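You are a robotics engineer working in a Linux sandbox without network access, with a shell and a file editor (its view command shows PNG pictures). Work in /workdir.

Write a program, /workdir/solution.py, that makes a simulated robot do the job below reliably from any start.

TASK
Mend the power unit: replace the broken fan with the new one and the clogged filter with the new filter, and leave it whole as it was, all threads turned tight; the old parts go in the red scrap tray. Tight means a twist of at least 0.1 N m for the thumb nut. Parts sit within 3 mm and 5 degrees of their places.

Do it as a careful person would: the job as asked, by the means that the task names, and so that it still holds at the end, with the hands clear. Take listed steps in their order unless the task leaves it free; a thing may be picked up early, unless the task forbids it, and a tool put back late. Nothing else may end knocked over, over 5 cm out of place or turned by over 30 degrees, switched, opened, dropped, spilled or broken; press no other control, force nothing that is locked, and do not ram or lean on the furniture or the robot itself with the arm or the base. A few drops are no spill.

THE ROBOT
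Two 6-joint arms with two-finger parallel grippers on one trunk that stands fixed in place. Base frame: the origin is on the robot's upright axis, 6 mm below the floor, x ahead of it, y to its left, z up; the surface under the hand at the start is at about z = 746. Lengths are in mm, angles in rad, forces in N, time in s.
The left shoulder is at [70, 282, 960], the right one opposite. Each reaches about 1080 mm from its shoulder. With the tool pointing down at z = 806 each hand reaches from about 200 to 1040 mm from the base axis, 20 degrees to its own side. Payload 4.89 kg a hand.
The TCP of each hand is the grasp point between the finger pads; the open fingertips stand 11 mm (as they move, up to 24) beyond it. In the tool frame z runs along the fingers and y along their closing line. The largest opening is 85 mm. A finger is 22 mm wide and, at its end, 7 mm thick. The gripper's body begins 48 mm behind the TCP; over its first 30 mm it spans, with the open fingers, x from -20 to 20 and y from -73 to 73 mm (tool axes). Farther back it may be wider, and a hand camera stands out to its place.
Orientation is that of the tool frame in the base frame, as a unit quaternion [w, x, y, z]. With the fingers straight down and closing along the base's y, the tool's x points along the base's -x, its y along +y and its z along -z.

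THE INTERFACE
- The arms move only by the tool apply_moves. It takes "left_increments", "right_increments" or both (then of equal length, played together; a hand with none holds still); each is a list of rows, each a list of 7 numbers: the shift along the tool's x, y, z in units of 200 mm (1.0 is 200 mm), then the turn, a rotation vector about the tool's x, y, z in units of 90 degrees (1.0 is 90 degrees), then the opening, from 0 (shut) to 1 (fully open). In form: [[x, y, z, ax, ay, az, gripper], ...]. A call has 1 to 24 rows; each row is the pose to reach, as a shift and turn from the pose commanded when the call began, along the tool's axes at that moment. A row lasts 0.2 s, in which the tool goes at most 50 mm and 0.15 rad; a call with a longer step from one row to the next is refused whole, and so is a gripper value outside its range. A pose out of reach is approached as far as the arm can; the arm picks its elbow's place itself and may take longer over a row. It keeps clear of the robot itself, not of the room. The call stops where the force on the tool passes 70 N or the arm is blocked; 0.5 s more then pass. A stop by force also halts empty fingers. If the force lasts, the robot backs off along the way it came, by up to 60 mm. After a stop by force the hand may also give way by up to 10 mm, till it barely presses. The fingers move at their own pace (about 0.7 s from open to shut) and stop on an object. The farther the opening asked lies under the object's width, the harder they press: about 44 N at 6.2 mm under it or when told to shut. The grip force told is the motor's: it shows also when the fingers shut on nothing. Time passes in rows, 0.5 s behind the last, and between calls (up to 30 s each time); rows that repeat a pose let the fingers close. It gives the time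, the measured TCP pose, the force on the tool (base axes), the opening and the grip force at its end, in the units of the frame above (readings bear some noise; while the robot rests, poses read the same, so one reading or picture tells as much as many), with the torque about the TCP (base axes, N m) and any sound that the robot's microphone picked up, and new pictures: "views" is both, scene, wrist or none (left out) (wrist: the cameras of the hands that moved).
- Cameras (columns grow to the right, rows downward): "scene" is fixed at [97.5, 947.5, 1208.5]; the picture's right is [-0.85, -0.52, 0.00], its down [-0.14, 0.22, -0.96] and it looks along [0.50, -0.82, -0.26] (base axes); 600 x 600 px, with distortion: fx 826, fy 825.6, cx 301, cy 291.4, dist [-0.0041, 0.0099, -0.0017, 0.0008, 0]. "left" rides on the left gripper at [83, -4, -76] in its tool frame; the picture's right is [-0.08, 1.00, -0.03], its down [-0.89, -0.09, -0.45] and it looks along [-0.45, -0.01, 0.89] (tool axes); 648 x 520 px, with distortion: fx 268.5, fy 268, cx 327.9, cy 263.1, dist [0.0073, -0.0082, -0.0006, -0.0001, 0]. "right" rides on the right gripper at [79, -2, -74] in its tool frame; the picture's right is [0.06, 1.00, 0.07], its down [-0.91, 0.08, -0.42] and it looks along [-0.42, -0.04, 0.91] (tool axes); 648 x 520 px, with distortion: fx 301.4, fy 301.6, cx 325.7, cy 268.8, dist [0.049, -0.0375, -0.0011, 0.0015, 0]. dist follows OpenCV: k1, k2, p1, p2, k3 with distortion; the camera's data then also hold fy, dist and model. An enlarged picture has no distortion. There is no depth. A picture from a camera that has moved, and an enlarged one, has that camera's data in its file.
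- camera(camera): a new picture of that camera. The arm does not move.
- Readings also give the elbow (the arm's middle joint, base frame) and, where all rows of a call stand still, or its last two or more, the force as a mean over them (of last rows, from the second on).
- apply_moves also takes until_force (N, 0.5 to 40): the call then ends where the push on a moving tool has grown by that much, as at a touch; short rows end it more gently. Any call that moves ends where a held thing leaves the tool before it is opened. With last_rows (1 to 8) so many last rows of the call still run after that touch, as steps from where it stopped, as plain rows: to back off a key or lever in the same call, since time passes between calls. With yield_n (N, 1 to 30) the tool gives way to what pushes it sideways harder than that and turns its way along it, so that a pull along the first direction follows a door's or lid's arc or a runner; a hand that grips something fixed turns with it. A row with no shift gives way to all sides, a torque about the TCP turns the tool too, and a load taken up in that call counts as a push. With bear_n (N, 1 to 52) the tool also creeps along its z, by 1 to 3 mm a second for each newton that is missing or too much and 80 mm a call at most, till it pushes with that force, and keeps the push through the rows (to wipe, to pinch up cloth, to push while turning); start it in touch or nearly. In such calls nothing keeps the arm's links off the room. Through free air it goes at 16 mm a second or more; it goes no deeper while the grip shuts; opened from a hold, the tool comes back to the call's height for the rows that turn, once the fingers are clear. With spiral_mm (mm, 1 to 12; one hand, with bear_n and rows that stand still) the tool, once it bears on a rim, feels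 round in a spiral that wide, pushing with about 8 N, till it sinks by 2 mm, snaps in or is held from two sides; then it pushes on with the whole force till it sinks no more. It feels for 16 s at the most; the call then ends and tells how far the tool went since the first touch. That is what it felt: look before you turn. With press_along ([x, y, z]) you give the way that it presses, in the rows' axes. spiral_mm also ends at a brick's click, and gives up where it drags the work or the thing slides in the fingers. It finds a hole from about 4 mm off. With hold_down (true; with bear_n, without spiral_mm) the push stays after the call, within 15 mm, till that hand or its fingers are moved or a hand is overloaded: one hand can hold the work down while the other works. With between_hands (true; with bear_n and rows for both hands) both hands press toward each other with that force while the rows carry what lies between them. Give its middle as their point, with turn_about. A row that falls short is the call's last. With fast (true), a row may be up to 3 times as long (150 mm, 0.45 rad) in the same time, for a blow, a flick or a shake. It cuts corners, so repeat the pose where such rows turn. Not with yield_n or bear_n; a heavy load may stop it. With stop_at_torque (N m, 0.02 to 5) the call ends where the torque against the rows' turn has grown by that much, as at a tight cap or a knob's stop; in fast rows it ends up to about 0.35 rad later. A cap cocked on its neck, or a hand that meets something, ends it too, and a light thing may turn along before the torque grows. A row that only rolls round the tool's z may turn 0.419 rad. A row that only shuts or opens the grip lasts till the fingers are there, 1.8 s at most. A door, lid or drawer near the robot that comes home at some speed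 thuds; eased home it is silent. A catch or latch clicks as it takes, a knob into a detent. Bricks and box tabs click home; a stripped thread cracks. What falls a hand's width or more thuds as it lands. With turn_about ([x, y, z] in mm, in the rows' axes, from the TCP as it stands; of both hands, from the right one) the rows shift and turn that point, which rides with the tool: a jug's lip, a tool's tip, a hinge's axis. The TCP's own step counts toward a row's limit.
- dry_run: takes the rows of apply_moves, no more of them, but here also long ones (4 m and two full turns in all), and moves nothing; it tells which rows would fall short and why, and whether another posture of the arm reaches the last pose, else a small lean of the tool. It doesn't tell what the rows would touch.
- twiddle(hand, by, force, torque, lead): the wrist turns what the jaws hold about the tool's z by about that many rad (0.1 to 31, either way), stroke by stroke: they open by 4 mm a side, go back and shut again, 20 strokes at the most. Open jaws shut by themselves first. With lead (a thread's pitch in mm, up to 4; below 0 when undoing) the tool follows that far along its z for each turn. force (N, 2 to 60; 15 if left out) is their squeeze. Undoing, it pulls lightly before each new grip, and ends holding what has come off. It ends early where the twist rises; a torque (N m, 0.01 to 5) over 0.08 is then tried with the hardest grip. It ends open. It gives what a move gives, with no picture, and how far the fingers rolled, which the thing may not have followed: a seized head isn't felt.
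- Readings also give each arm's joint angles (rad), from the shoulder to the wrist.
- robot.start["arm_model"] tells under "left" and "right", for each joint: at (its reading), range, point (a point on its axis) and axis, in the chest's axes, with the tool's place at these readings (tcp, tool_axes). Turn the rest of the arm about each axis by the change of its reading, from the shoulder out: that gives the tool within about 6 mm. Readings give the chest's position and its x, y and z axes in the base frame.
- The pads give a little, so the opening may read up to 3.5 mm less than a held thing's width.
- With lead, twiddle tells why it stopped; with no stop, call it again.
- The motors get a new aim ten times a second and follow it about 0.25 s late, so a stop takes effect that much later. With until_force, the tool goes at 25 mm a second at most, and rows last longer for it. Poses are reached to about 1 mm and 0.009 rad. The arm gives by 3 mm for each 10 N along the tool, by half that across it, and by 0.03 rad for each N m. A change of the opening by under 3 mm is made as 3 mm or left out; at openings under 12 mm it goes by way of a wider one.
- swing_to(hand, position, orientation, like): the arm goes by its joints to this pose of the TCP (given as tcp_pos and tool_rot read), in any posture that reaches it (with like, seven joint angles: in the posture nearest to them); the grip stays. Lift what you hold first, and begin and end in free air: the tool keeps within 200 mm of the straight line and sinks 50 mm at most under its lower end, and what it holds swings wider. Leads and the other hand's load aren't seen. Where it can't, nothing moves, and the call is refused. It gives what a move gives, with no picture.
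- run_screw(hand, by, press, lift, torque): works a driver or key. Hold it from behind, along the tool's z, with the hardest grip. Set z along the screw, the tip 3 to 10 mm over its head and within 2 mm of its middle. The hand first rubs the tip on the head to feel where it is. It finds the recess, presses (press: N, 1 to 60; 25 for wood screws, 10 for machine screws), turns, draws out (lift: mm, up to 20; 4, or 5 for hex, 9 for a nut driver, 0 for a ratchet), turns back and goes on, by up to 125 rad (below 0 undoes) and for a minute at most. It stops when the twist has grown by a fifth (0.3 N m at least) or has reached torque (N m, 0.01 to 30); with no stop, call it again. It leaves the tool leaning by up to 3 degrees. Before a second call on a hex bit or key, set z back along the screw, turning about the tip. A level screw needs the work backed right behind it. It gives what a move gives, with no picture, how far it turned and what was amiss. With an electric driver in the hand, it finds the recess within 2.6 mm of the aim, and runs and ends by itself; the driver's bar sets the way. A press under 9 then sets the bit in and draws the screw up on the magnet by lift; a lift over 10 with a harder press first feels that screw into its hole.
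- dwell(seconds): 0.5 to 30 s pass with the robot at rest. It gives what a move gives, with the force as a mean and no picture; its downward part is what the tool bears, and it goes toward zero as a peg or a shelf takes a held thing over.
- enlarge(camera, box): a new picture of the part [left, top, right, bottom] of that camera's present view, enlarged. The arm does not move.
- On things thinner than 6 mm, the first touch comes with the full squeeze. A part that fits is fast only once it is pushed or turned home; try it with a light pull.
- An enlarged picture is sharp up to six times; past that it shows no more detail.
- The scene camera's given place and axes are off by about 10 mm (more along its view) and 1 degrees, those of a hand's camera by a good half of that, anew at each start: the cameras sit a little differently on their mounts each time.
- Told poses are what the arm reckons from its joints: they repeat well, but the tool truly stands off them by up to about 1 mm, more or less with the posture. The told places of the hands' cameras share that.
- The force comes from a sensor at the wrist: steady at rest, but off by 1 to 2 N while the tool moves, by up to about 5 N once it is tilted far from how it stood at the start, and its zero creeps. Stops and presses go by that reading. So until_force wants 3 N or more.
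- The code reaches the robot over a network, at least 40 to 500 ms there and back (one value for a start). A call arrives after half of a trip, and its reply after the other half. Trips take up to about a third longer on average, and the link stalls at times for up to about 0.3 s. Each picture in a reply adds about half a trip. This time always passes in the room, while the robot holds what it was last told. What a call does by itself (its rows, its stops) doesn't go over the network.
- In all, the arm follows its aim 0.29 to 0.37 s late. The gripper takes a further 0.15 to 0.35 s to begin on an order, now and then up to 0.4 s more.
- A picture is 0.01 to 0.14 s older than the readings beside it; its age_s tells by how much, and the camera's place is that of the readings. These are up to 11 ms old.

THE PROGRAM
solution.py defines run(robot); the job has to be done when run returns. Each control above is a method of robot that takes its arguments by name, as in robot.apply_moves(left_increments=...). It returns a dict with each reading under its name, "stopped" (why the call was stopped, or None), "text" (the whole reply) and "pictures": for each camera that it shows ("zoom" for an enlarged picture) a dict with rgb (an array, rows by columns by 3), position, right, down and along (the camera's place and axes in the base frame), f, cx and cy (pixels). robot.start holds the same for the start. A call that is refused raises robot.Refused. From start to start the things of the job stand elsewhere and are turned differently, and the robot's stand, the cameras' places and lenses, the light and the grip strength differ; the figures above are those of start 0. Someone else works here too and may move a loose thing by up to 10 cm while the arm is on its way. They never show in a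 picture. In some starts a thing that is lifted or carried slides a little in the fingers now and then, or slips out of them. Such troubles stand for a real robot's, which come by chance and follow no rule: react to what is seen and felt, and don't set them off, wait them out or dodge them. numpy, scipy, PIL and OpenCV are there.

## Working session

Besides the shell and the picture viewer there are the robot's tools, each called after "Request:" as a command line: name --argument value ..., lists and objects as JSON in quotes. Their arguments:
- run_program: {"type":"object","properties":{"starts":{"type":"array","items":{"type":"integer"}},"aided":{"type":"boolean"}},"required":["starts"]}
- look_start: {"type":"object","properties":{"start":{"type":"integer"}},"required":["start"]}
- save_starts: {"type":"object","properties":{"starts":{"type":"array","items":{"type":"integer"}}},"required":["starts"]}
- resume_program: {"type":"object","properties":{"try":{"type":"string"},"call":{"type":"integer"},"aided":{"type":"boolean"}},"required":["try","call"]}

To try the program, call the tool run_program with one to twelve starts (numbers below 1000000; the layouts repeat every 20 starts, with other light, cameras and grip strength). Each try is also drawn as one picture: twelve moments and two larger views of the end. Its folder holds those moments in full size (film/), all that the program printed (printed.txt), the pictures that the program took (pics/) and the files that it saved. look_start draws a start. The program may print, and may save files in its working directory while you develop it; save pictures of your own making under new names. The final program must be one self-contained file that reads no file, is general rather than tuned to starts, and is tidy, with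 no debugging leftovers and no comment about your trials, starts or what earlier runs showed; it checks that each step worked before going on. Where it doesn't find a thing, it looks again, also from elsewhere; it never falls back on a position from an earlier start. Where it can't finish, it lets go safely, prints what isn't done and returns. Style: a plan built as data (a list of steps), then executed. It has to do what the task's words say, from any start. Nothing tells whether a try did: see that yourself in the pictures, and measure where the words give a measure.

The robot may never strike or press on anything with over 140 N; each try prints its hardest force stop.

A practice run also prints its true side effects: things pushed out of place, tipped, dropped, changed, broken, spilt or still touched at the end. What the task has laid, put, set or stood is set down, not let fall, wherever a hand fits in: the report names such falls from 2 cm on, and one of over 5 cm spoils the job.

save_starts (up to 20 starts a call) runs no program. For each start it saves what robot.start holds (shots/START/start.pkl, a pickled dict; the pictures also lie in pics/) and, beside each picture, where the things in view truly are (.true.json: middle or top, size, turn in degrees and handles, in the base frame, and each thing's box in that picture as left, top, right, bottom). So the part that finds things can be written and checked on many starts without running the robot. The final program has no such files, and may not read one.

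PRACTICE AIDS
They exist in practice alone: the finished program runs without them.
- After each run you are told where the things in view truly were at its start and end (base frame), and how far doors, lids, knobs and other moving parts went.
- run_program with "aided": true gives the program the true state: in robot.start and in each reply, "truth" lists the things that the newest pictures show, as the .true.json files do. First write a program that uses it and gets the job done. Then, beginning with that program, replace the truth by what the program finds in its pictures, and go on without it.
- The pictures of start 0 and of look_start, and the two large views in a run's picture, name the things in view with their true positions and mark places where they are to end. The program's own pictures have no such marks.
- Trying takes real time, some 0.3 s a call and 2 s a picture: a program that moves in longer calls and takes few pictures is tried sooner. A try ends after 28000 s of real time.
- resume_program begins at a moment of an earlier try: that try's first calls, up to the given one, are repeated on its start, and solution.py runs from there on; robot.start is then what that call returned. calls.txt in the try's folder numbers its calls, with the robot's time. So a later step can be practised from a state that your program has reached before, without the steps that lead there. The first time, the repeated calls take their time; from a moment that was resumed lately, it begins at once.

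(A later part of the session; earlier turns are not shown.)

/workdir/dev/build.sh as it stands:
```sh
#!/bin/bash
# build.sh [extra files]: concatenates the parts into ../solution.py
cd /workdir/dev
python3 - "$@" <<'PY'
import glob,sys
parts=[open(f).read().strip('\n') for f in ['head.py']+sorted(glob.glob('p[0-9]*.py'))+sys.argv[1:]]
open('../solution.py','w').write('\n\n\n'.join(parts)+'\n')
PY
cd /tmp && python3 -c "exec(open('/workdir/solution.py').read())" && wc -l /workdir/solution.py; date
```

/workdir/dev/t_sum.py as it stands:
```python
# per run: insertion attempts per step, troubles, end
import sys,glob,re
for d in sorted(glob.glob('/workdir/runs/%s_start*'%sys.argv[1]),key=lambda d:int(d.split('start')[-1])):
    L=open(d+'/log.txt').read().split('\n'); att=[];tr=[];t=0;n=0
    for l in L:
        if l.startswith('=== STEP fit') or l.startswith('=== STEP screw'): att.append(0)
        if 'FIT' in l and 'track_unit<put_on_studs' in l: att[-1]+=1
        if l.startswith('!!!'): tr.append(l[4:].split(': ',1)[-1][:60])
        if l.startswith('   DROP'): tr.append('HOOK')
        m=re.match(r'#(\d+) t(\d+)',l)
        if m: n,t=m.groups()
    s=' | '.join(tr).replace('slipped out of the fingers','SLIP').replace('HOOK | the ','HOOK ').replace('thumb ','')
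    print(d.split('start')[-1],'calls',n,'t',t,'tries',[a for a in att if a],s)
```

Request:
run_program --starts '[300,301,303,304,306,307,308,310,313,316,317,319]'

```text
start 300: the program ran to its end; ended at 1159 s after 343 calls; force stops 0; side effects: none; picture: runs/019_start300/film.png
truly, at the start (base frame, mm): new fan middle [715.0, -201.0, 755.0], turned -3.0 degrees; new filter middle [873.0, -230.0, 750.0], turned -102.0 degrees; fan guard middle [874.0, 21.0, 831.0], turned -115.0 degrees; thumb nut middle [865.0, 46.0, 843.0], turned 31.0 degrees; thumb nut middle [883.0, -3.0, 843.0], turned 118.0 degrees; broken fan middle [874.0, 21.0, 811.0], turned -115.0 degrees; clogged filter middle [874.0, 21.0, 824.0], turned -115.0 degrees; red scrap tray top [854.0, 182.0, 750.0], turned 104.0 degrees; filter rest middle [925.0, -253.0, 764.0], turned 143.0 degrees; red scrap tray middle [854.0, 182.0, 760.0], turned -76.0 degrees
truly, at the end (base frame, mm): new fan middle [874.0, 23.0, 811.0], turned -25.0 degrees; new filter middle [875.0, 23.0, 824.0], turned -115.0 degrees; fan guard middle [875.0, 23.0, 831.0], turned -115.0 degrees; thumb nut middle [865.0, 48.0, 842.0], turned -168.0 degrees; thumb nut middle [884.0, -2.0, 842.0], turned 99.0 degrees; broken fan middle [845.0, 216.0, 760.0], turned -166.0 degrees; clogged filter middle [862.0, 149.0, 754.0], turned -166.0 degrees; red scrap tray top [854.0, 182.0, 750.0], turned 104.0 degrees
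The power unit is mended.

start 301: the program ran to its end; ended at 1387 s after 385 calls; force stops 0; side effects: none; picture: runs/019_start301/film.png
truly, at the start (base frame, mm): new fan middle [680.0, -201.0, 741.0], turned 22.0 degrees; new filter middle [574.0, -182.0, 735.0], turned -107.0 degrees; fan guard middle [601.0, 16.0, 817.0], turned -85.0 degrees; thumb nut middle [580.0, 33.0, 828.0], turned -85.0 degrees; thumb nut middle [621.0, -1.0, 829.0], turned -136.0 degrees; broken fan middle [601.0, 16.0, 796.0], turned -85.0 degrees; clogged filter middle [601.0, 16.0, 809.0], turned -85.0 degrees; red scrap tray top [598.0, 179.0, 735.0], turned 46.0 degrees; red scrap tray middle [598.0, 179.0, 744.0], turned -134.0 degrees; filter rest middle [546.0, -228.0, 737.0], turned -93.0 degrees; leaflet middle [834.0, 70.0, 856.0], turned -105.0 degrees; blue plug middle [749.0, 350.0, 736.0], turned -78.0 degrees; vented power unit middle [602.0, -6.0, 780.0], turned -85.0 degrees; blue data lead middle [702.0, 428.0, 734.0]; blue plug middle [823.0, 477.0, 736.0], turned -86.0 degrees
truly, at the end (base frame, mm): new fan middle [601.0, 17.0, 796.0], turned 5.0 degrees; new filter middle [601.0, 17.0, 809.0], turned -175.0 degrees; fan guard middle [601.0, 17.0, 817.0], turned -85.0 degrees; thumb nut middle [581.0, 34.0, 828.0], turned 104.0 degrees; thumb nut middle [622.0, 0.0, 828.0], turned -123.0 degrees; broken fan middle [621.0, 203.0, 744.0], turned -45.0 degrees; clogged filter middle [575.0, 155.0, 739.0], turned -44.0 degrees; red scrap tray top [598.0, 179.0, 735.0], turned 46.0 degrees; blue data lead middle [702.0, 428.0, 734.0]; filter rest middle [546.0, -228.0, 737.0], turned -93.0 degrees; blue plug middle [749.0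, 350.0, 736.0], turned -78.0 degrees
fit the new fan: the new fan isn't where it was
screw on the far thumb nut: the far thumb nut has slid in the fingers
The power unit is mended.

start 303: the program ran to its end; ended at 1301 s after 367 calls; force stops 0; side effects: none; picture: runs/019_start303/film.png
truly, at the start (base frame, mm): new fan middle [728.0, -46.0, 741.0], turned -169.0 degrees; new filter middle [826.0, -184.0, 736.0], turned -75.0 degrees; fan guard middle [876.0, -37.0, 818.0], turned -98.0 degrees; thumb nut middle [860.0, -16.0, 829.0], turned 82.0 degrees; thumb nut middle [893.0, -59.0, 830.0], turned 79.0 degrees; broken fan middle [876.0, -37.0, 797.0], turned -98.0 degrees; clogged filter middle [876.0, -37.0, 811.0], turned -98.0 degrees; red scrap tray top [846.0, 172.0, 736.0], turned 72.0 degrees; filter rest middle [777.0, -212.0, 738.0], turned -95.0 degrees; red scrap tray middle [846.0, 172.0, 745.0], turned -108.0 degrees; vented power unit middle [872.0, -60.0, 781.0], turned -98.0 degrees
truly, at the end (base frame, mm): new fan middle [876.0, -37.0, 797.0], turned -96.0 degrees; new filter middle [875.0, -36.0, 811.0], turned -96.0 degrees; fan guard middle [875.0, -37.0, 818.0], turned -97.0 degrees; thumb nut middle [859.0, -16.0, 829.0], turned 155.0 degrees; thumb nut middle [892.0, -58.0, 829.0], turned 150.0 degrees; broken fan middle [855.0, 202.0, 745.0], turned -18.0 degrees; clogged filter middle [836.0, 139.0, 740.0], turned -18.0 degrees; red scrap tray top [846.0, 172.0, 736.0], turned 72.0 degrees
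fit the fan guard: the fan guard slipped out of the fingers
The power unit is mended.

start 304: the program ran to its end; ended at 1453 s after 351 calls; force stops 0; side effects: none; picture: runs/019_start304/film.png
truly, at the start (base frame, mm): new fan middle [875.0, -156.0, 740.0], turned 50.0 degrees; new filter middle [738.0, -163.0, 741.0], turned -88.0 degrees; fan guard middle [838.0, 7.0, 819.0], turned -62.0 degrees; thumb nut middle [811.0, 15.0, 831.0], turned -62.0 degrees; thumb nut middle [864.0, -1.0, 831.0], turned -62.0 degrees; broken fan middle [838.0, 7.0, 798.0], turned -62.0 degrees; clogged filter middle [838.0, 7.0, 812.0], turned -62.0 degrees; red scrap tray top [755.0, 186.0, 734.0], turned 115.0 degrees; red scrap tray middle [755.0, 186.0, 743.0], turned -65.0 degrees; filter rest middle [753.0, -202.0, 736.0], turned -100.0 degrees; blue data lead middle [763.0, 467.0, 733.0]
truly, at the end (base frame, mm): new fan middle [833.0, 7.0, 798.0], turned 118.0 degrees; new filter middle [833.0, 7.0, 812.0], turned 28.0 degrees; fan guard middle [834.0, 8.0, 819.0], turned -62.0 degrees; thumb nut middle [807.0, 16.0, 831.0], turned -83.0 degrees; thumb nut middle [860.0, -1.0, 831.0], turned -85.0 degrees; broken fan middle [741.0, 214.0, 744.0], turned -155.0 degrees; clogged filter middle [768.0, 157.0, 738.0], turned -156.0 degrees; red scrap tray top [755.0, 186.0, 734.0], turned 115.0 degrees; blue data lead middle [763.0, 467.0, 733.0]
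The power unit is mended.

start 306: the program ran to its end; ended at 1165 s after 349 calls; force stops 0; side effects: none; picture: runs/019_start306/film.png
truly, at the start (base frame, mm): new fan middle [605.0, 77.0, 740.0], turned -173.0 degrees; new filter middle [574.0, -131.0, 741.0], turned -99.0 degrees; fan guard middle [501.0, 47.0, 815.0], turned -98.0 degrees; thumb nut middle [486.0, 68.0, 826.0], turned -98.0 degrees; thumb nut middle [517.0, 26.0, 827.0], turned 62.0 degrees; broken fan middle [501.0, 47.0, 795.0], turned -98.0 degrees; clogged filter middle [501.0, 47.0, 808.0], turned -98.0 degrees; red scrap tray top [524.0, 225.0, 735.0], turned 85.0 degrees; red scrap tray middle [524.0, 225.0, 744.0], turned -95.0 degrees; blue data lead middle [586.0, 435.0, 734.0]; filter rest middle [527.0, -134.0, 737.0], turned -131.0 degrees; blue plug middle [695.0, 443.0, 736.0], turned -50.0 degrees; blue plug middle [610.0, 550.0, 736.0], turned -37.0 degrees; vented power unit middle [497.0, 26.0, 779.0], turned -98.0 degrees; green plug middle [609.0, 601.0, 736.0], turned -61.0 degrees; leaflet middle [812.0, 10.0, 862.0], turned -77.0 degrees
truly, at the end (base frame, mm): new fan middle [502.0, 48.0, 795.0], turned 172.0 degrees; new filter middle [502.0, 48.0, 808.0], turned -98.0 degrees; fan guard middle [502.0, 48.0, 815.0], turned -98.0 degrees; thumb nut middle [487.0, 69.0, 826.0], turned -124.0 degrees; thumb nut middle [518.0, 27.0, 826.0], turned -159.0 degrees; broken fan middle [526.0, 258.0, 744.0], turned -5.0 degrees; clogged filter middle [521.0, 190.0, 739.0], turned -4.0 degrees; red scrap tray top [524.0, 225.0, 735.0], turned 85.0 degrees; blue data lead middle [586.0, 435.0, 734.0]; blue plug middle [610.0, 550.0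, 736.0], turned -37.0 degrees; green plug middle [609.0, 601.0, 736.0], turned -61.0 degrees; blue plug middle [695.0, 443.0, 736.0], turned -50.0 degrees; red scrap tray middle [524.0, 225.0, 744.0], turned -95.0 degrees
screw on the near thumb nut: the near thumb nut isn't where it was
The power unit is mended.

start 307: the program ran to its end; ended at 1187 s after 326 calls; force stops 0; side effects: none; picture: runs/019_start307/film.png
truly, at the start (base frame, mm): new fan middle [450.0, 112.0, 747.0], turned -17.0 degrees; new filter middle [499.0, 6.0, 751.0], turned -62.0 degrees; fan guard middle [575.0, 220.0, 823.0], turned -63.0 degrees; thumb nut middle [550.0, 228.0, 834.0], turned -63.0 degrees; thumb nut middle [600.0, 212.0, 835.0], turned 179.0 degrees; broken fan middle [575.0, 220.0, 803.0], turned -63.0 degrees; clogged filter middle [575.0, 220.0, 816.0], turned -63.0 degrees; red scrap tray top [578.0, 392.0, 742.0], turned 105.0 degrees; filter rest middle [487.0, 31.0, 743.0], turned -19.0 degrees; vented power unit middle [585.0, 199.0, 787.0], turned -63.0 degrees; red scrap tray middle [578.0, 392.0, 751.0], turned -75.0 degrees; leaflet middle [818.0, 235.0, 869.0], turned -86.0 degrees; blue data lead middle [527.0, 657.0, 740.0]; blue plug middle [558.0, 731.0, 742.0], turned -33.0 degrees
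truly, at the end (base frame, mm): new fan middle [574.0, 220.0, 803.0], turned 28.0 degrees; new filter middle [573.0, 220.0, 816.0], turned 28.0 degrees; fan guard middle [574.0, 221.0, 823.0], turned -62.0 degrees; thumb nut middle [548.0, 228.0, 834.0], turned -115.0 degrees; thumb nut middle [599.0, 213.0, 834.0], turned 137.0 degrees; broken fan middle [571.0, 422.0, 751.0], turned -166.0 degrees; clogged filter middle [586.0, 361.0, 746.0], turned -165.0 degrees; red scrap tray top [578.0, 392.0, 742.0], turned 105.0 degrees; red scrap tray middle [578.0, 392.0, 751.0], turned -75.0 degrees; blue data lead middle [527.0, 657.0, 740.0]; blue plug middle [558.0, 731.0, 742.0], turned -33.0 degrees; vented power unit middle [584.0, 200.0, 787.0], turned -62.0 degrees; blue plug middle [604.0, 728.0, 742.0], turned -44.0 degrees
The power unit is mended.

start 308: the program ran to its end; ended at 1332 s after 346 calls; force stops 0; side effects: none; picture: runs/019_start308/film.png
truly, at the start (base frame, mm): new fan middle [646.0, 85.0, 742.0], turned 8.0 degrees; new filter middle [544.0, -83.0, 743.0], turned -114.0 degrees; fan guard middle [543.0, 188.0, 817.0], turned -96.0 degrees; thumb nut middle [526.0, 209.0, 828.0], turned -91.0 degrees; thumb nut middle [559.0, 168.0, 828.0], turned -39.0 degrees; broken fan middle [543.0, 188.0, 796.0], turned -96.0 degrees; clogged filter middle [543.0, 188.0, 809.0], turned -96.0 degrees; red scrap tray top [582.0, 365.0, 736.0], turned 115.0 degrees; filter rest middle [499.0, -95.0, 739.0], turned -109.0 degrees; blue plug middle [613.0, 605.0, 737.0], turned -105.0 degrees; red scrap tray middle [582.0, 365.0, 745.0], turned -65.0 degrees; blue data lead middle [546.0, 664.0, 735.0]; blue plug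 middle [652.0, 656.0, 737.0], turned -114.0 degrees; vented power unit middle [539.0, 166.0, 781.0], turned -96.0 degrees; green plug middle [559.0, 729.0, 737.0], turned -108.0 degrees
truly, at the end (base frame, mm): new fan middle [542.0, 190.0, 796.0], turned -5.0 degrees; new filter middle [542.0, 190.0, 809.0], turned -95.0 degrees; fan guard middle [542.0, 190.0, 817.0], turned -95.0 degrees; thumb nut middle [525.0, 210.0, 827.0], turned 176.0 degrees; thumb nut middle [559.0, 170.0, 827.0], turned -141.0 degrees; broken fan middle [569.0, 393.0, 746.0], turned -155.0 degrees; clogged filter middle [595.0, 337.0, 740.0], turned -155.0 degrees; red scrap tray top [582.0, 365.0, 736.0], turned 115.0 degrees; red scrap tray middle [582.0, 365.0, 745.0], turned -65.0 degrees; blue plug middle [613.0, 605.0, 737.0], turned -105.0 degrees; blue data lead middle [546.0, 664.0, 735.0]; blue plug middle [652.0, 656.0, 737.0], turned -114.0 degrees; green plug middle [559.0, 729.0, 737.0], turned -108.0 degrees; vented power unit middle [539.0, 168.0, 781.0], turned -95.0 degrees
fit the new filter: the new filter isn't where it was
The power unit is mended.

start 310: the program ran to its end; ended at 1394 s after 353 calls; force stops 0; side effects: none; picture: runs/019_start310/film.png
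truly, at the start (base frame, mm): new fan middle [844.0, -143.0, 758.0], turned -177.0 degrees; new filter middle [763.0, -222.0, 753.0], turned -115.0 degrees; fan guard middle [860.0, 21.0, 834.0], turned -105.0 degrees; thumb nut middle [847.0, 44.0, 845.0], turned -105.0 degrees; thumb nut middle [873.0, -2.0, 845.0], turned -105.0 degrees; broken fan middle [860.0, 21.0, 814.0], turned -105.0 degrees; clogged filter middle [860.0, 21.0, 827.0], turned -105.0 degrees; red scrap tray top [855.0, 184.0, 753.0], turned 83.0 degrees; filter rest middle [746.0, -154.0, 755.0], turned -61.0 degrees; red scrap tray middle [855.0, 184.0, 762.0], turned -97.0 degrees
truly, at the end (base frame, mm): new fan middle [859.0, 22.0, 814.0], turned 165.0 degrees; new filter middle [859.0, 22.0, 827.0], turned -105.0 degrees; fan guard middle [859.0, 22.0, 834.0], turned -105.0 degrees; thumb nut middle [846.0, 45.0, 845.0], turned 137.0 degrees; thumb nut middle [872.0, -1.0, 845.0], turned 173.0 degrees; broken fan middle [850.0, 152.0, 762.0], turned 173.0 degrees; clogged filter middle [858.0, 215.0, 757.0], turned -7.0 degrees; red scrap tray top [855.0, 184.0, 753.0], turned 83.0 degrees
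The power unit is mended.

start 313: the program ran to its end; ended at 1213 s after 331 calls; force stops 0; side effects: none; picture: runs/019_start313/film.png
truly, at the start (base frame, mm): new fan middle [675.0, -326.0, 750.0], turned -23.0 degrees; new filter middle [675.0, -108.0, 751.0], turned -112.0 degrees; fan guard middle [643.0, 61.0, 831.0], turned -80.0 degrees; thumb nut middle [619.0, 77.0, 843.0], turned -80.0 degrees; thumb nut middle [666.0, 44.0, 843.0], turned -80.0 degrees; broken fan middle [643.0, 61.0, 809.0], turned -80.0 degrees; clogged filter middle [643.0, 61.0, 823.0], turned -80.0 degrees; red scrap tray top [642.0, 250.0, 744.0], turned 117.0 degrees; red scrap tray middle [642.0, 250.0, 753.0], turned -63.0 degrees; filter rest middle [637.0, -91.0, 746.0], turned -138.0 degrees; vented power unit middle [646.0, 37.0, 792.0], turned -80.0 degrees; leaflet middle [875.0, -27.0, 865.0], turned -97.0 degrees; blue data lead middle [772.0, 519.0, 742.0]; blue plug middle [834.0, 469.0, 745.0], turned -94.0 degrees
truly, at the end (base frame, mm): new fan middle [642.0, 60.0, 809.0], turned 10.0 degrees; new filter middle [643.0, 60.0, 823.0], turned -79.0 degrees; fan guard middle [643.0, 61.0, 831.0], turned -80.0 degrees; thumb nut middle [619.0, 77.0, 843.0], turned -141.0 degrees; thumb nut middle [666.0, 44.0, 843.0], turned -146.0 degrees; broken fan middle [628.0, 281.0, 754.0], turned -153.0 degrees; clogged filter middle [657.0, 221.0, 748.0], turned -153.0 degrees; red scrap tray top [642.0, 250.0, 744.0], turned 117.0 degrees; red scrap tray middle [642.0, 250.0, 753.0], turned -63.0 degrees; blue data lead middle [772.0, 519.0, 742.0]
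The power unit is mended.

start 316: the program ran to its end; ended at 1341 s after 359 calls; force stops 0; side effects: none; picture: runs/019_start316/film.png
truly, at the start (base frame, mm): new fan middle [742.0, -52.0, 753.0], turned 70.0 degrees; new filter middle [720.0, -164.0, 748.0], turned -128.0 degrees; fan guard middle [850.0, 37.0, 829.0], turned -100.0 degrees; thumb nut middle [835.0, 58.0, 839.0], turned -100.0 degrees; thumb nut middle [865.0, 15.0, 840.0], turned 27.0 degrees; broken fan middle [850.0, 37.0, 808.0], turned -100.0 degrees; clogged filter middle [850.0, 37.0, 821.0], turned -100.0 degrees; red scrap tray top [778.0, 191.0, 748.0], turned 94.0 degrees; red scrap tray middle [778.0, 191.0, 757.0], turned -86.0 degrees; filter rest middle [762.0, -140.0, 750.0], turned -137.0 degrees; vented power unit middle [845.0, 15.0, 792.0], turned -100.0 degrees; blue data lead middle [885.0, 502.0, 746.0]
truly, at the end (base frame, mm): new fan middle [847.0, 38.0, 808.0], turned 81.0 degrees; new filter middle [847.0, 38.0, 821.0], turned 171.0 degrees; fan guard middle [848.0, 38.0, 829.0], turned -99.0 degrees; thumb nut middle [832.0, 59.0, 839.0], turned 165.0 degrees; thumb nut middle [863.0, 17.0, 839.0], turned -89.0 degrees; broken fan middle [777.0, 226.0, 757.0], turned -176.0 degrees; clogged filter middle [782.0, 157.0, 752.0], turned -175.0 degrees; red scrap tray top [779.0, 191.0, 748.0], turned 94.0 degrees
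fit the fan guard: the fan guard isn't where it was
The power unit is mended.

start 317: the program ran to its end; ended at 1396 s after 329 calls; force stops 0; side effects: none; picture: runs/019_start317/film.png
truly, at the start (base frame, mm): new fan middle [714.0, -176.0, 755.0], turned 18.0 degrees; new filter middle [836.0, -195.0, 759.0], turned -118.0 degrees; fan guard middle [727.0, -33.0, 834.0], turned -99.0 degrees; thumb nut middle [711.0, -11.0, 845.0], turned -99.0 degrees; thumb nut middle [743.0, -56.0, 845.0], turned -99.0 degrees; broken fan middle [727.0, -33.0, 813.0], turned -99.0 degrees; clogged filter middle [727.0, -33.0, 826.0], turned -99.0 degrees; red scrap tray top [691.0, 173.0, 749.0], turned 97.0 degrees; red scrap tray middle [691.0, 173.0, 758.0], turned -83.0 degrees; blue data lead middle [686.0, 408.0, 748.0]; vented power unit middle [723.0, -56.0, 796.0], turned -99.0 degrees; blue plug middle [787.0, 373.0, 751.0], turned -86.0 degrees; filter rest middle [813.0, -178.0, 752.0], turned -136.0 degrees
truly, at the end (base frame, mm): new fan middle [727.0, -34.0, 813.0], turned 81.0 degrees; new filter middle [727.0, -34.0, 826.0], turned -99.0 degrees; fan guard middle [727.0, -33.0, 834.0], turned -99.0 degrees; thumb nut middle [711.0, -11.0, 845.0], turned -168.0 degrees; thumb nut middle [743.0, -55.0, 845.0], turned -155.0 degrees; broken fan middle [687.0, 204.0, 759.0], turned -173.0 degrees; clogged filter middle [695.0, 142.0, 753.0], turned -173.0 degrees; red scrap tray top [691.0, 173.0, 749.0], turned 97.0 degrees; blue data lead middle [686.0, 408.0, 748.0]; green plug middle [734.0, 569.0, 751.0], turned -128.0 degrees; blue plug middle [752.0, 500.0, 751.0], turned -35.0 degrees; blue plug middle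 [787.0, 373.0, 751.0], turned -86.0 degrees
The power unit is mended.

start 319: the program ran to its end; ended at 1241 s after 327 calls; force stops 0; side effects: none; picture: runs/019_start319/film.png
truly, at the start (base frame, mm): new fan middle [485.0, -104.0, 752.0], turned -12.0 degrees; new filter middle [493.0, -199.0, 754.0], turned -85.0 degrees; fan guard middle [582.0, 78.0, 830.0], turned -88.0 degrees; thumb nut middle [562.0, 97.0, 842.0], turned -88.0 degrees; thumb nut middle [602.0, 59.0, 842.0], turned -88.0 degrees; broken fan middle [582.0, 78.0, 809.0], turned -88.0 degrees; clogged filter middle [582.0, 78.0, 823.0], turned -88.0 degrees; red scrap tray top [654.0, 279.0, 746.0], turned 96.0 degrees; filter rest middle [529.0, -205.0, 748.0], turned -46.0 degrees; red scrap tray middle [654.0, 279.0, 755.0], turned -84.0 degrees; blue data lead middle [639.0, 480.0, 748.0]; blue plug middle [685.0, 512.0, 747.0], turned -21.0 degrees; blue plug middle [737.0, 535.0, 749.0], turned -61.0 degrees; vented power unit middle [582.0, 55.0, 793.0], turned -88.0 degrees; leaflet middle [853.0, -71.0, 865.0], turned -74.0 degrees; green plug middle [798.0, 647.0, 747.0], turned -88.0 degrees
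truly, at the end (base frame, mm): new fan middle [582.0, 79.0, 809.0], turned 2.0 degrees; new filter middle [582.0, 79.0, 823.0], turned -88.0 degrees; fan guard middle [582.0, 79.0, 830.0], turned -88.0 degrees; thumb nut middle [562.0, 97.0, 842.0], turned -173.0 degrees; thumb nut middle [602.0, 60.0, 842.0], turned -171.0 degrees; broken fan middle [651.0, 312.0, 755.0], turned -175.0 degrees; clogged filter middle [657.0, 246.0, 750.0], turned -174.0 degrees; red scrap tray top [654.0, 279.0, 746.0], turned 96.0 degrees; blue data lead middle [639.0, 480.0, 748.0]; blue plug middle [685.0, 512.0, 747.0], turned -21.0 degrees; blue plug middle [737.0, 535.0, 749.0], turned -61.0 degrees; red scrap tray middle [654.0, 279.0, 755.0], turned -84.0 degrees; filter rest middle [529.0, -205.0, 748.0], turned -46.0 degrees
The power unit is mended.
```

```bash
cd /workdir && python3 dev/t_sum.py 019; ls; ls runs 2>/dev/null | tail -20
```

```text
300 calls 343 t 1159 tries [1, 1, 1, 1, 1] The power unit is mended.
301 calls 385 t 1386 tries [1, 1, 1, 1, 1, 1] the new fan isn't where it was | the far nut has slid in the fingers | The power unit is mended.
303 calls 367 t 1301 tries [1, 1, 1, 1, 1] the fan guard SLIP | The power unit is mended.
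304 calls 351 t 1453 tries [1, 1, 1, 1, 1] The power unit is mended.
306 calls 349 t 1165 tries [1, 1, 1, 1, 1] the near nut isn't where it was | The power unit is mended.
307 calls 326 t 1187 tries [1, 1, 1, 1, 1] The power unit is mended.
308 calls 346 t 1332 tries [1, 1, 1, 1, 1] the new filter isn't where it was | The power unit is mended.
310 calls 353 t 1394 tries [1, 1, 1, 1, 1] The power unit is mended.
313 calls 331 t 1213 tries [1, 1, 1, 1, 1] The power unit is mended.
316 calls 359 t 1341 tries [1, 1, 1, 1, 1] the fan guard isn't where it was | The power unit is mended.
317 calls 329 t 1396 tries [1, 1, 1, 1, 1] The power unit is mended.
319 calls 327 t 1241 tries [1, 1, 1, 1, 1] The power unit is mended.
dev
log.txt
pics
runs
shots
solution.py
start0
018_start205
018_start206
018_start209
018_start211
018_start212
018_start214
018_start215
018_start218
019_start300
019_start301
019_start303
019_start304
019_start306
019_start307
019_start308
019_start310
019_start313
019_start316
019_start317
019_start319
```

```bash
cd /workdir/dev && ./build.sh && cd .. && wc solution.py && sed -n 1,420p solution.py
```

```text
1684 /workdir/solution.py
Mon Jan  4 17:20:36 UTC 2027
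 1684  9304 78939 solution.py
"""Mends the power unit: its fan and filter are replaced, and the old ones go in the scrap tray.

Things are found by fitting edge models to the hand cameras' pictures, once each camera has been
calibrated on the unit itself. PLAN, at the end, lists the steps. Each step checks its result; after
a trouble the hand is freed, the bench is looked at anew, and the step is run again.

Poses are 4 x 4 matrices in the base frame; lengths are in mm, angles in rad, forces in N.
"""

from collections import namedtuple
from itertools import groupby, product

import cv2
import numpy as np
from scipy.ndimage import gaussian_filter1d
from scipy.optimize import least_squares
from scipy.spatial.transform import Rotation


# ---------------------------------------------------------------- geometry

UP = np.array([0.0, 0.0, 1.0])
QUARTERS = np.arange(4) * np.pi / 2


def shift(x=0.0, y=0.0, z=0.0):
    T = np.eye(4)
    T[:3, 3] = x, y, z
    return T


def turn(x=0.0, y=0.0, z=0.0):
    T = np.eye(4)
    T[:3, :3] = Rotation.from_rotvec([x, y, z]).as_matrix()
    return T


DOWN = turn(y=np.pi)


def inverse(T):
    return np.linalg.inv(T)


def moved(T, points):
    return np.asarray(points, float) @ T[:3, :3].T + T[:3, 3]


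def norm(v):
    return np.linalg.norm(v, axis=-1)


def rotvec(T):
    return Rotation.from_matrix(T[:3, :3]).as_rotvec()


def wrapped(angle, period=2 * np.pi):
    return (angle + period / 2) % period - period / 2


def yaw_of(T):
    return np.arctan2(T[1, 0] - T[0, 1], T[0, 0] + T[1, 1])


def tilt_of(T):
    return np.arccos(np.clip(T[2, 2], -1, 1))


def level(position, yaw=0.0):
    return shift(*position) @ turn(z=yaw)


def at_height(T, z):
    return shift(z=z - T[2, 3]) @ T


def grid(*axes):
    return np.stack(np.meshgrid(*axes, indexing="ij"), -1).reshape(-1, len(axes)).astype(float)


def hidden(points, eye, boxes):
    """Which points lie behind one of the boxes (pose, low corner, high corner)."""
    behind = np.zeros(points.shape[:-1], bool)
    for T, low, high in boxes:
        start = moved(inverse(T), points)
        way = moved(inverse(T), eye) - start + 1e-9
        a, b = (low - start) / way, (high - start) / way
        enter, leave = np.minimum(a, b).max(-1), np.maximum(a, b).min(-1)
        behind |= (enter < leave) & (leave > 0) & (enter < 1)
    return behind


def clearance(points, boxes):
    """Each point's distance from the nearest box; below zero inside one."""
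    gaps = []
    for T, low, high in boxes:
        local = moved(inverse(T), points)
        outside = np.maximum(low - local, local - high)
        gaps.append(norm(np.maximum(outside, 0)) + np.minimum(outside.max(1), 0))
    return np.min(gaps, 0)


# ---------------------------------------------------------------- shapes

def edges(points, tangents, face, other_face, contour=False):
    """Edge samples: place, direction, the normals of the two faces that meet there, and
    whether the edge shows only as an outline."""
    columns = [np.broadcast_to(c, np.shape(points)) for c in (points, tangents, face, other_face)]
    return np.column_stack([*columns, np.full(len(points), contour)])


def line(a, b, face=UP, other_face=UP, spacing=2.5, contour=False):
    a, b = np.array(a, float), np.array(b, float)
    n = max(2, round(norm(b - a) / spacing))
    points = a + np.outer((np.arange(n) + 0.5) / n, b - a)
    return edges(points, (b - a) / norm(b - a), face, other_face, contour)


def outward(angles):
    return np.stack([np.cos(angles), np.sin(angles), np.zeros_like(angles)], -1)


def circle(middle, radius, n, face=UP, solid=False):
    """A circle on a level face; `solid` where it is the end of a cylinder."""
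    out = outward((np.arange(n) + 0.5) * 2 * np.pi / n)
    return edges(middle + radius * out, np.cross(UP, out), face, out if solid else face)


def corners_of(x0, x1, y0, y1, z):
    points = np.array([[x0, y0, z], [x1, y0, z], [x1, y1, z], [x0, y1, z]], float)
    return list(zip(points, np.roll(points, -1, 0)))


def rectangle(x0, x1, y0, y1, z):
    return np.vstack([line(a, b) for a, b in corners_of(x0, x1, y0, y1, z)])


def block(x0, x1, y0, y1, height, spacing=2.5, foot=True):
    parts = []
    for a, b in corners_of(x0, x1, y0, y1, 0):
        side = np.cross(b - a, UP) / norm(b - a)
        parts.append(line(a + height * UP, b + height * UP, UP, side, spacing))
        if foot:
            parts.append(line(a, b, -UP, side, spacing))
            parts.append(line(a, a + height * UP, side, np.cross(side, UP), 2 * spacing, True))
    return np.vstack(parts)


class Shape:
    """What a thing looks like: its edges, its coloured spots, and boxes that it fills."""

    def __init__(self, edge_list, spots=(), boxes=()):
        self.edges = np.vstack(edge_list)
        self.spots = [(tint, np.array(points, float)) for tint, points in spots]
        self.boxes = [(np.array(low, float), np.array(high, float)) for low, high in boxes]

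    def changed(self, scale=1.0, offset=(0, 0, 0)):
        rows = self.edges.copy()
        rows[:, :3] = rows[:, :3] * scale + offset
        return Shape([rows], [(tint, p * scale + offset) for tint, p in self.spots],
                     [(a * scale + offset, b * scale + offset) for a, b in self.boxes])

    def __add__(self, other):
        return Shape([self.edges, other.edges], self.spots + other.spots, self.boxes + other.boxes)

    def solids(self, pose):
        return [(pose, low + 0.3, high - 0.3) for low, high in self.boxes]

    def facing(self, pose, eye):
        """Which edge samples are turned toward the eye."""
        way = moved(inverse(pose), eye) - self.edges[:, :3]
        way /= norm(way)[:, None]
        a, b = (way * self.edges[:, 6:9]).sum(1), (way * self.edges[:, 9:12]).sum(1)
        across = abs((way * self.edges[:, 3:6]).sum(1)) < 0.97
        return np.where(self.edges[:, 12] > 0, a * b < 0, np.maximum(a, b) > 0.1) & across

    def visible(self, pose, view):
        seen = view.sees(moved(pose, self.edges[:, :3]), self.solids(pose))
        return np.flatnonzero(self.facing(pose, view.eye) & seen)


# Proportions of the power unit, for plates 40 wide; the true scale is measured. A part's origin
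# is the middle of its underside. The unit's origin is on the table under the middle of the fan.
PLATE_WIDTH, HOLE_OFFSET, FAN_HEIGHT, PLATE_HEIGHT = 40.0, 16.0, 16.0, 6.4
NUT_WIDTH, NUT_HEIGHT, NUT_COLLAR = 12.5, 12.0, 2.35
CASE, CASE_HEIGHT, STUD_TOP = (-33.6, 71.9, -36.75, 36.75), 47.2, 83.2
STUDS = (-HOLE_OFFSET, -HOLE_OFFSET), (HOLE_OFFSET, HOLE_OFFSET)
STACK_TOP = CASE_HEIGHT + FAN_HEIGHT + 2 * PLATE_HEIGHT
USUAL_SCALE = 1.2


def ring(radius, z, n=8):
    return circle([0, 0, z], radius, n)[:, :3]


def hole_places(z):
    return grid([-HOLE_OFFSET, HOLE_OFFSET], [-HOLE_OFFSET, HOLE_OFFSET], [z])


def plate_shape(height, tint):
    half = PLATE_WIDTH / 2
    holes = [circle(place, 1.84, 12, face)
             for z, face in ((0, -UP), (height, UP)) for place in hole_places(z)]
    rim = np.vstack([grid([-18.5, 18.5], [-11, 11], [0, height]), grid([-half, half], [0], [height / 2])])
    return Shape([block(-half, half, -half, half, height), *holes],
                 [(tint, np.vstack([rim, rim[:, [1, 0, 2]]]))],
                 [([-half, -half, 0], [half, half, height])])


def fan_shape(frame, blades, hub):
    top, diagonals = FAN_HEIGHT, outward(QUARTERS + np.pi / 4)
    struts = [line(2 * out + side * np.cross(UP, out), 12 * out + side * np.cross(UP, out), -UP, -UP)
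              for out in diagonals for side in (-1, 1)]
    return plate_shape(top, frame) + Shape(
        [circle([0, 0, top + 0.22], 7.22, 24), circle([0, 0, top], 18.3, 24), *struts],
        [(hub, ring(4, top)), (blades, np.vstack([ring(11, top), 5 * outward(QUARTERS)]))])


def filter_shape(tint):
    faces = 0, PLATE_HEIGHT
    fleece = np.vstack([ring(radius, z) for radius in (4, 11) for z in faces])
    shape = plate_shape(PLATE_HEIGHT, tint)
    shape.spots += [(tint, fleece), ("pit", np.vstack([hole_places(z) for z in faces]))]
    return shape


def guard_shape():
    top = PLATE_HEIGHT
    rings = [circle([0, 0, top], radius + side * 0.73, n)
             for radius, n in ((3.8, 4), (8.6, 12), (13.4, 16)) for side in (-1, 1)]
    spokes = [edges(grid(*order, [top]), way, UP, UP)
              for along, across in [((-15.6, -11, -6.2, 6.2, 11, 15.6), (-0.8, 0.8))]
              for order, way in (((along, across), [1, 0, 0]), ((across, along), [0, 1, 0]))]
    return plate_shape(top, "orange") + Shape([*rings, *spokes, circle([0, 0, top], 17.42, 24)])


def nut_shape():
    radius, foot, top = NUT_WIDTH / 2, NUT_COLLAR, NUT_HEIGHT
    angles = np.arange(36) * np.pi / 18
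    flanks = [line(radius * out + foot * UP, radius * out + top * UP, a, b, contour=True)
              for out, a, b in zip(*(outward(angles + k * np.pi / 36) for k in (0, -1, 1)))]
    out = outward(angles[::2])
    ends = [edges(3.9 * out, np.cross(UP, out), -UP, (out - UP) / np.sqrt(2)),
            circle([0, 0, foot], radius, 28, -UP, solid=True), circle([0, 0, 0], 1.7, 14, -UP),
            circle([0, 0, top], radius, 28, UP, solid=True), circle([0, 0, top], 1.7, 14)]
    return Shape(flanks + ends, [("yellow", np.vstack([ring(4, top - 1), ring(4, top / 2)]))])


def unit_shape(stack_top):
    """The case with its labels; what is stacked on it only hides things."""
    top, (x0, x1, y0, y1), half = CASE_HEIGHT, CASE, PLATE_WIDTH / 2 + 1
    labels = [rectangle(28.8, 67.2, *span, top + 0.35) for span in ((-8, 27.2), (-30.4, -14.4))]
    vent = [circle([0, 0, top], 17.6, 32)] if stack_top <= top else []
    return Shape([block(*CASE, top, spacing=4, foot=False), *labels, *vent],
                 [("yellow", grid(np.arange(33, 67, 6), [-27, -18], [top + 1]))],
                 [([x0, y0, 0], [x1, y1, top]), ([-half, -half, 0], [half, half, stack_top])])


def whole_unit_shape():
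    shape = unit_shape(STACK_TOP - PLATE_HEIGHT - 1)
    shape += guard_shape().changed(offset=[0, 0, STACK_TOP - PLATE_HEIGHT])
    nut = Shape([nut_shape().edges], boxes=[([-4.6, -4.6, 0], [4.6, 4.6, NUT_HEIGHT])])
    for stud in STUDS:
        shape += nut.changed(offset=[*stud, STACK_TOP + 0.4])
    return shape


# ---------------------------------------------------------------- pictures

def camera_pose(picture):
    T = shift(*picture["position"])
    axes = np.array([picture["right"], picture["down"], picture["along"]]).T
    T[:3, :3] = Rotation.from_matrix(axes).as_matrix()
    return T


def ramp(x, zero, one):
    return np.clip((x - zero) / (one - zero), 0, 1)


class View:
    """A hand camera's picture, with the boxes that stand in its way."""

    def __init__(self, picture, correction, blinds):
        self.rgb = np.asarray(picture["rgb"], np.float32)
        self.told = camera_pose(picture)
        self.pose = self.told @ correction
        self.blinds = blinds
        self.focal = np.array([picture["f"], picture.get("fy", picture["f"])])
        self.middle = np.array([picture["cx"], picture["cy"]])
        self.dist = picture.get("dist")
        pixels = self.rgb[::4, ::4].reshape(-1, 3)
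        top = pixels.max(1)
        plain = (pixels.min(1) > 0.65 * top) & (top > 0.6 * np.percentile(top, 80))
        self.grey = np.median(pixels[plain], 0) if plain.mean() > 0.2 else np.full(3, pixels.mean())

    @property
    def eye(self):
        return self.pose[:3, 3]

    def pixel_size(self, point):
        return max((point - self.eye) @ self.pose[:3, 2], 20.0) / self.focal[0]

    def project(self, points):
        c = (points - self.eye) @ self.pose[:3, :3]
        xy = np.clip(c[..., :2] / np.maximum(c[..., 2:], 1.0), -50, 50)
        if self.dist is not None:
            k1, k2, p1, p2, k3 = self.dist
            x, y = xy[..., 0], xy[..., 1]
            r2 = np.minimum(x * x + y * y, 2.0)
            gain = 1 + r2 * (k1 + r2 * (k2 + r2 * k3))
            xy = np.stack([x * gain + 2 * p1 * x * y + p2 * (r2 + 2 * x * x),
                           y * gain + 2 * p2 * x * y + p1 * (r2 + 2 * y * y)], -1)
        return xy * self.focal + self.middle

    def colours(self, points):
        uv = self.project(points).astype(np.float32).reshape(len(points), -1, 2)
        rgb = cv2.remap(self.rgb, uv, None, cv2.INTER_LINEAR, borderMode=cv2.BORDER_REPLICATE)
        return rgb.reshape(points.shape)

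    def sees(self, points, boxes=()):
        uv = self.project(points)
        seen = ((uv > 3) & (uv < np.array(self.rgb.shape[1::-1]) - 4)).all(-1)
        return seen & ~hidden(points, self.eye, [*self.blinds, *boxes])

    def tints(self, rgb):
        """How well each pixel of an image fits each named colour, from 0 to 1."""
        hsv = cv2.cvtColor((rgb / self.grey).astype(np.float32), cv2.COLOR_RGB2HSV)
        hue, full, bright = np.moveaxis(hsv, -1, 0)
        around = cv2.morphologyEx(bright, cv2.MORPH_CLOSE, np.ones((7, 7), np.uint8))
        sunk = cv2.dilate(1 - bright / (around + 0.01), np.ones((3, 3), np.uint8))

        def near(middle, width):
            return ramp(abs(wrapped(hue - middle, 360)), width + 8, width)

        return {
            "red": near(-2, 22) * ramp(full, 0.25, 0.45) * ramp(bright, 0.25, 0.45),
            "orange": near(20, 20) * ramp(full, 0.3, 0.5) * ramp(bright, 0.4, 0.65),
            "yellow": near(46, 20) * ramp(full, 0.2, 0.45),
            "blue": near(220, 30) * ramp(full, 0.25, 0.45),
            "brown": near(32, 28) * ramp(full, 0.1, 0.2) * ramp(full, 0.8, 0.65),
            "black": ramp(bright, 0.7, 0.5),
            "white": ramp(bright, 0.75, 1.1) * ramp(full, 0.4, 0.25),
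            "pit": ramp(sunk, 0.08, 0.25),
        }

    def from_above(self, middle, half, step):
        """The level plane through a point: its grid of places and their colours."""
        n = int(half / step)
        line = np.arange(-n, n + 1) * step
        places = (grid(line, line, [0]) + middle).reshape(len(line), len(line), 3)
        corners = grid([-step / 4, step / 4], [-step / 4, step / 4], [0])
        return places, np.mean([self.colours(places + c) for c in corners], 0)

    def patches(self, tint, height, smallest, largest):
        """The patches of a colour with an area (mm2) in this range, each as its places (x, y)
        at a height, the nearest one first."""
        step = 1.5
        places, image = self.from_above(np.array([self.eye[0] + 80, self.eye[1], height]), 330, step)
        mask = ((self.tints(image)[tint] > 0.4) & self.sees(places)).astype(np.uint8)
        mask = cv2.morphologyEx(mask, cv2.MORPH_CLOSE, np.ones((3, 3), np.uint8))
        outlines = cv2.findContours(mask, cv2.RETR_EXTERNAL, cv2.CHAIN_APPROX_NONE)[0]
        found = [places[cv2.drawContours(0 * mask, [outline], 0, 1, -1) > 0][:, :2] for outline in outlines
                 if smallest < cv2.contourArea(outline) * step ** 2 < largest]
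        return sorted(found, key=lambda patch: norm(patch.mean(0) - self.eye[:2]))


# ---------------------------------------------------------------- fitting shapes to pictures

Match = namedtuple("Match", "index planes offsets found")


def match_edges(view, shape, pose, reach):
    """Looks across each visible edge sample, `reach` mm either way, for an edge in the picture.
    Each one found is given as the normal of the plane that it spans with the eye."""
    index = shape.visible(pose, view)
    if not len(index):
        return Match(index, np.zeros((0, 3)), np.zeros(0), np.zeros(0, bool))
    points = moved(pose, shape.edges[index, :3])
    tangents = shape.edges[index, 3:6] @ pose[:3, :3].T
    across = np.cross(points - view.eye, tangents)
    across /= norm(across)[:, None]
    pixel = view.pixel_size(points.mean(0))
    reach = max(reach, 2.5 * pixel)
    steps = np.arange(-int(2 * reach / pixel) - 7, int(2 * reach / pixel) + 8) * pixel / 2
    lines = points[:, None] + steps[:, None] * across[:, None]
    profile = np.mean([view.colours(lines + k * pixel * tangents[:, None])
                       for k in range(-2, 3)], 0)
    slope = norm(gaussian_filter1d(profile, 2.0, axis=1, order=1))[:, 6:-6]
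    steps = steps[7:-7]
    before, here, after = slope[:, :-2], slope[:, 1:-1], slope[:, 2:]
    contrast = here / (profile[:, 7:-7].mean(2) + 80)
    merit = np.where((here >= before) & (here > after) & (contrast > 0.005),
                     np.sqrt(np.minimum(contrast, 0.06)), 0) * np.exp(-(steps / reach) ** 2)
    best = np.arange(len(index)), merit.argmax(1)
    bend = np.maximum(2 * here[best] - before[best] - after[best], 1e-6)
    offsets = steps[best[1]] + np.clip((after[best] - before[best]) / bend, -1, 1) * pixel / 4
    planes = np.cross(points + offsets[:, None] * across - view.eye, tangents)
    return Match(index, planes / norm(planes)[:, None], offsets, merit[best] > 0)


def within(shifts, turns, frame=np.eye(4)):
    """The stiffness of a pose that may be off by so much along and about a frame's axes."""
    axes = np.kron(np.eye(2), frame[:3, :3])
    return axes @ np.diag(1 / np.array([*shifts, *turns], float) ** 2) @ axes.T


FLAT = within((5, 5, 0.05), (0.001, 0.001, 0.1))
FREE = within((8, 8, 8), (0.2, 0.2, 0.2))
UPRIGHT = within((20, 20, 20), (0.04, 0.04, 0.1))


def refine(view, shape, pose, stiffness, reaches=(2.0, 1.4, 0.9, 0.6, 0.4, 0.4)):
    """Moves a shape onto the picture's edges. Gives its pose and the share of its edges seen."""
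    pose, change = pose.copy(), np.zeros(6)
    for reach in reaches:
        match = match_edges(view, shape, pose, reach)
        planes, model = match.planes[match.found], shape.edges[match.index[match.found], :3]
        spread = max(reach / 3, 0.5 * view.pixel_size(pose[:3, 3]))
        for _ in range(4):
```

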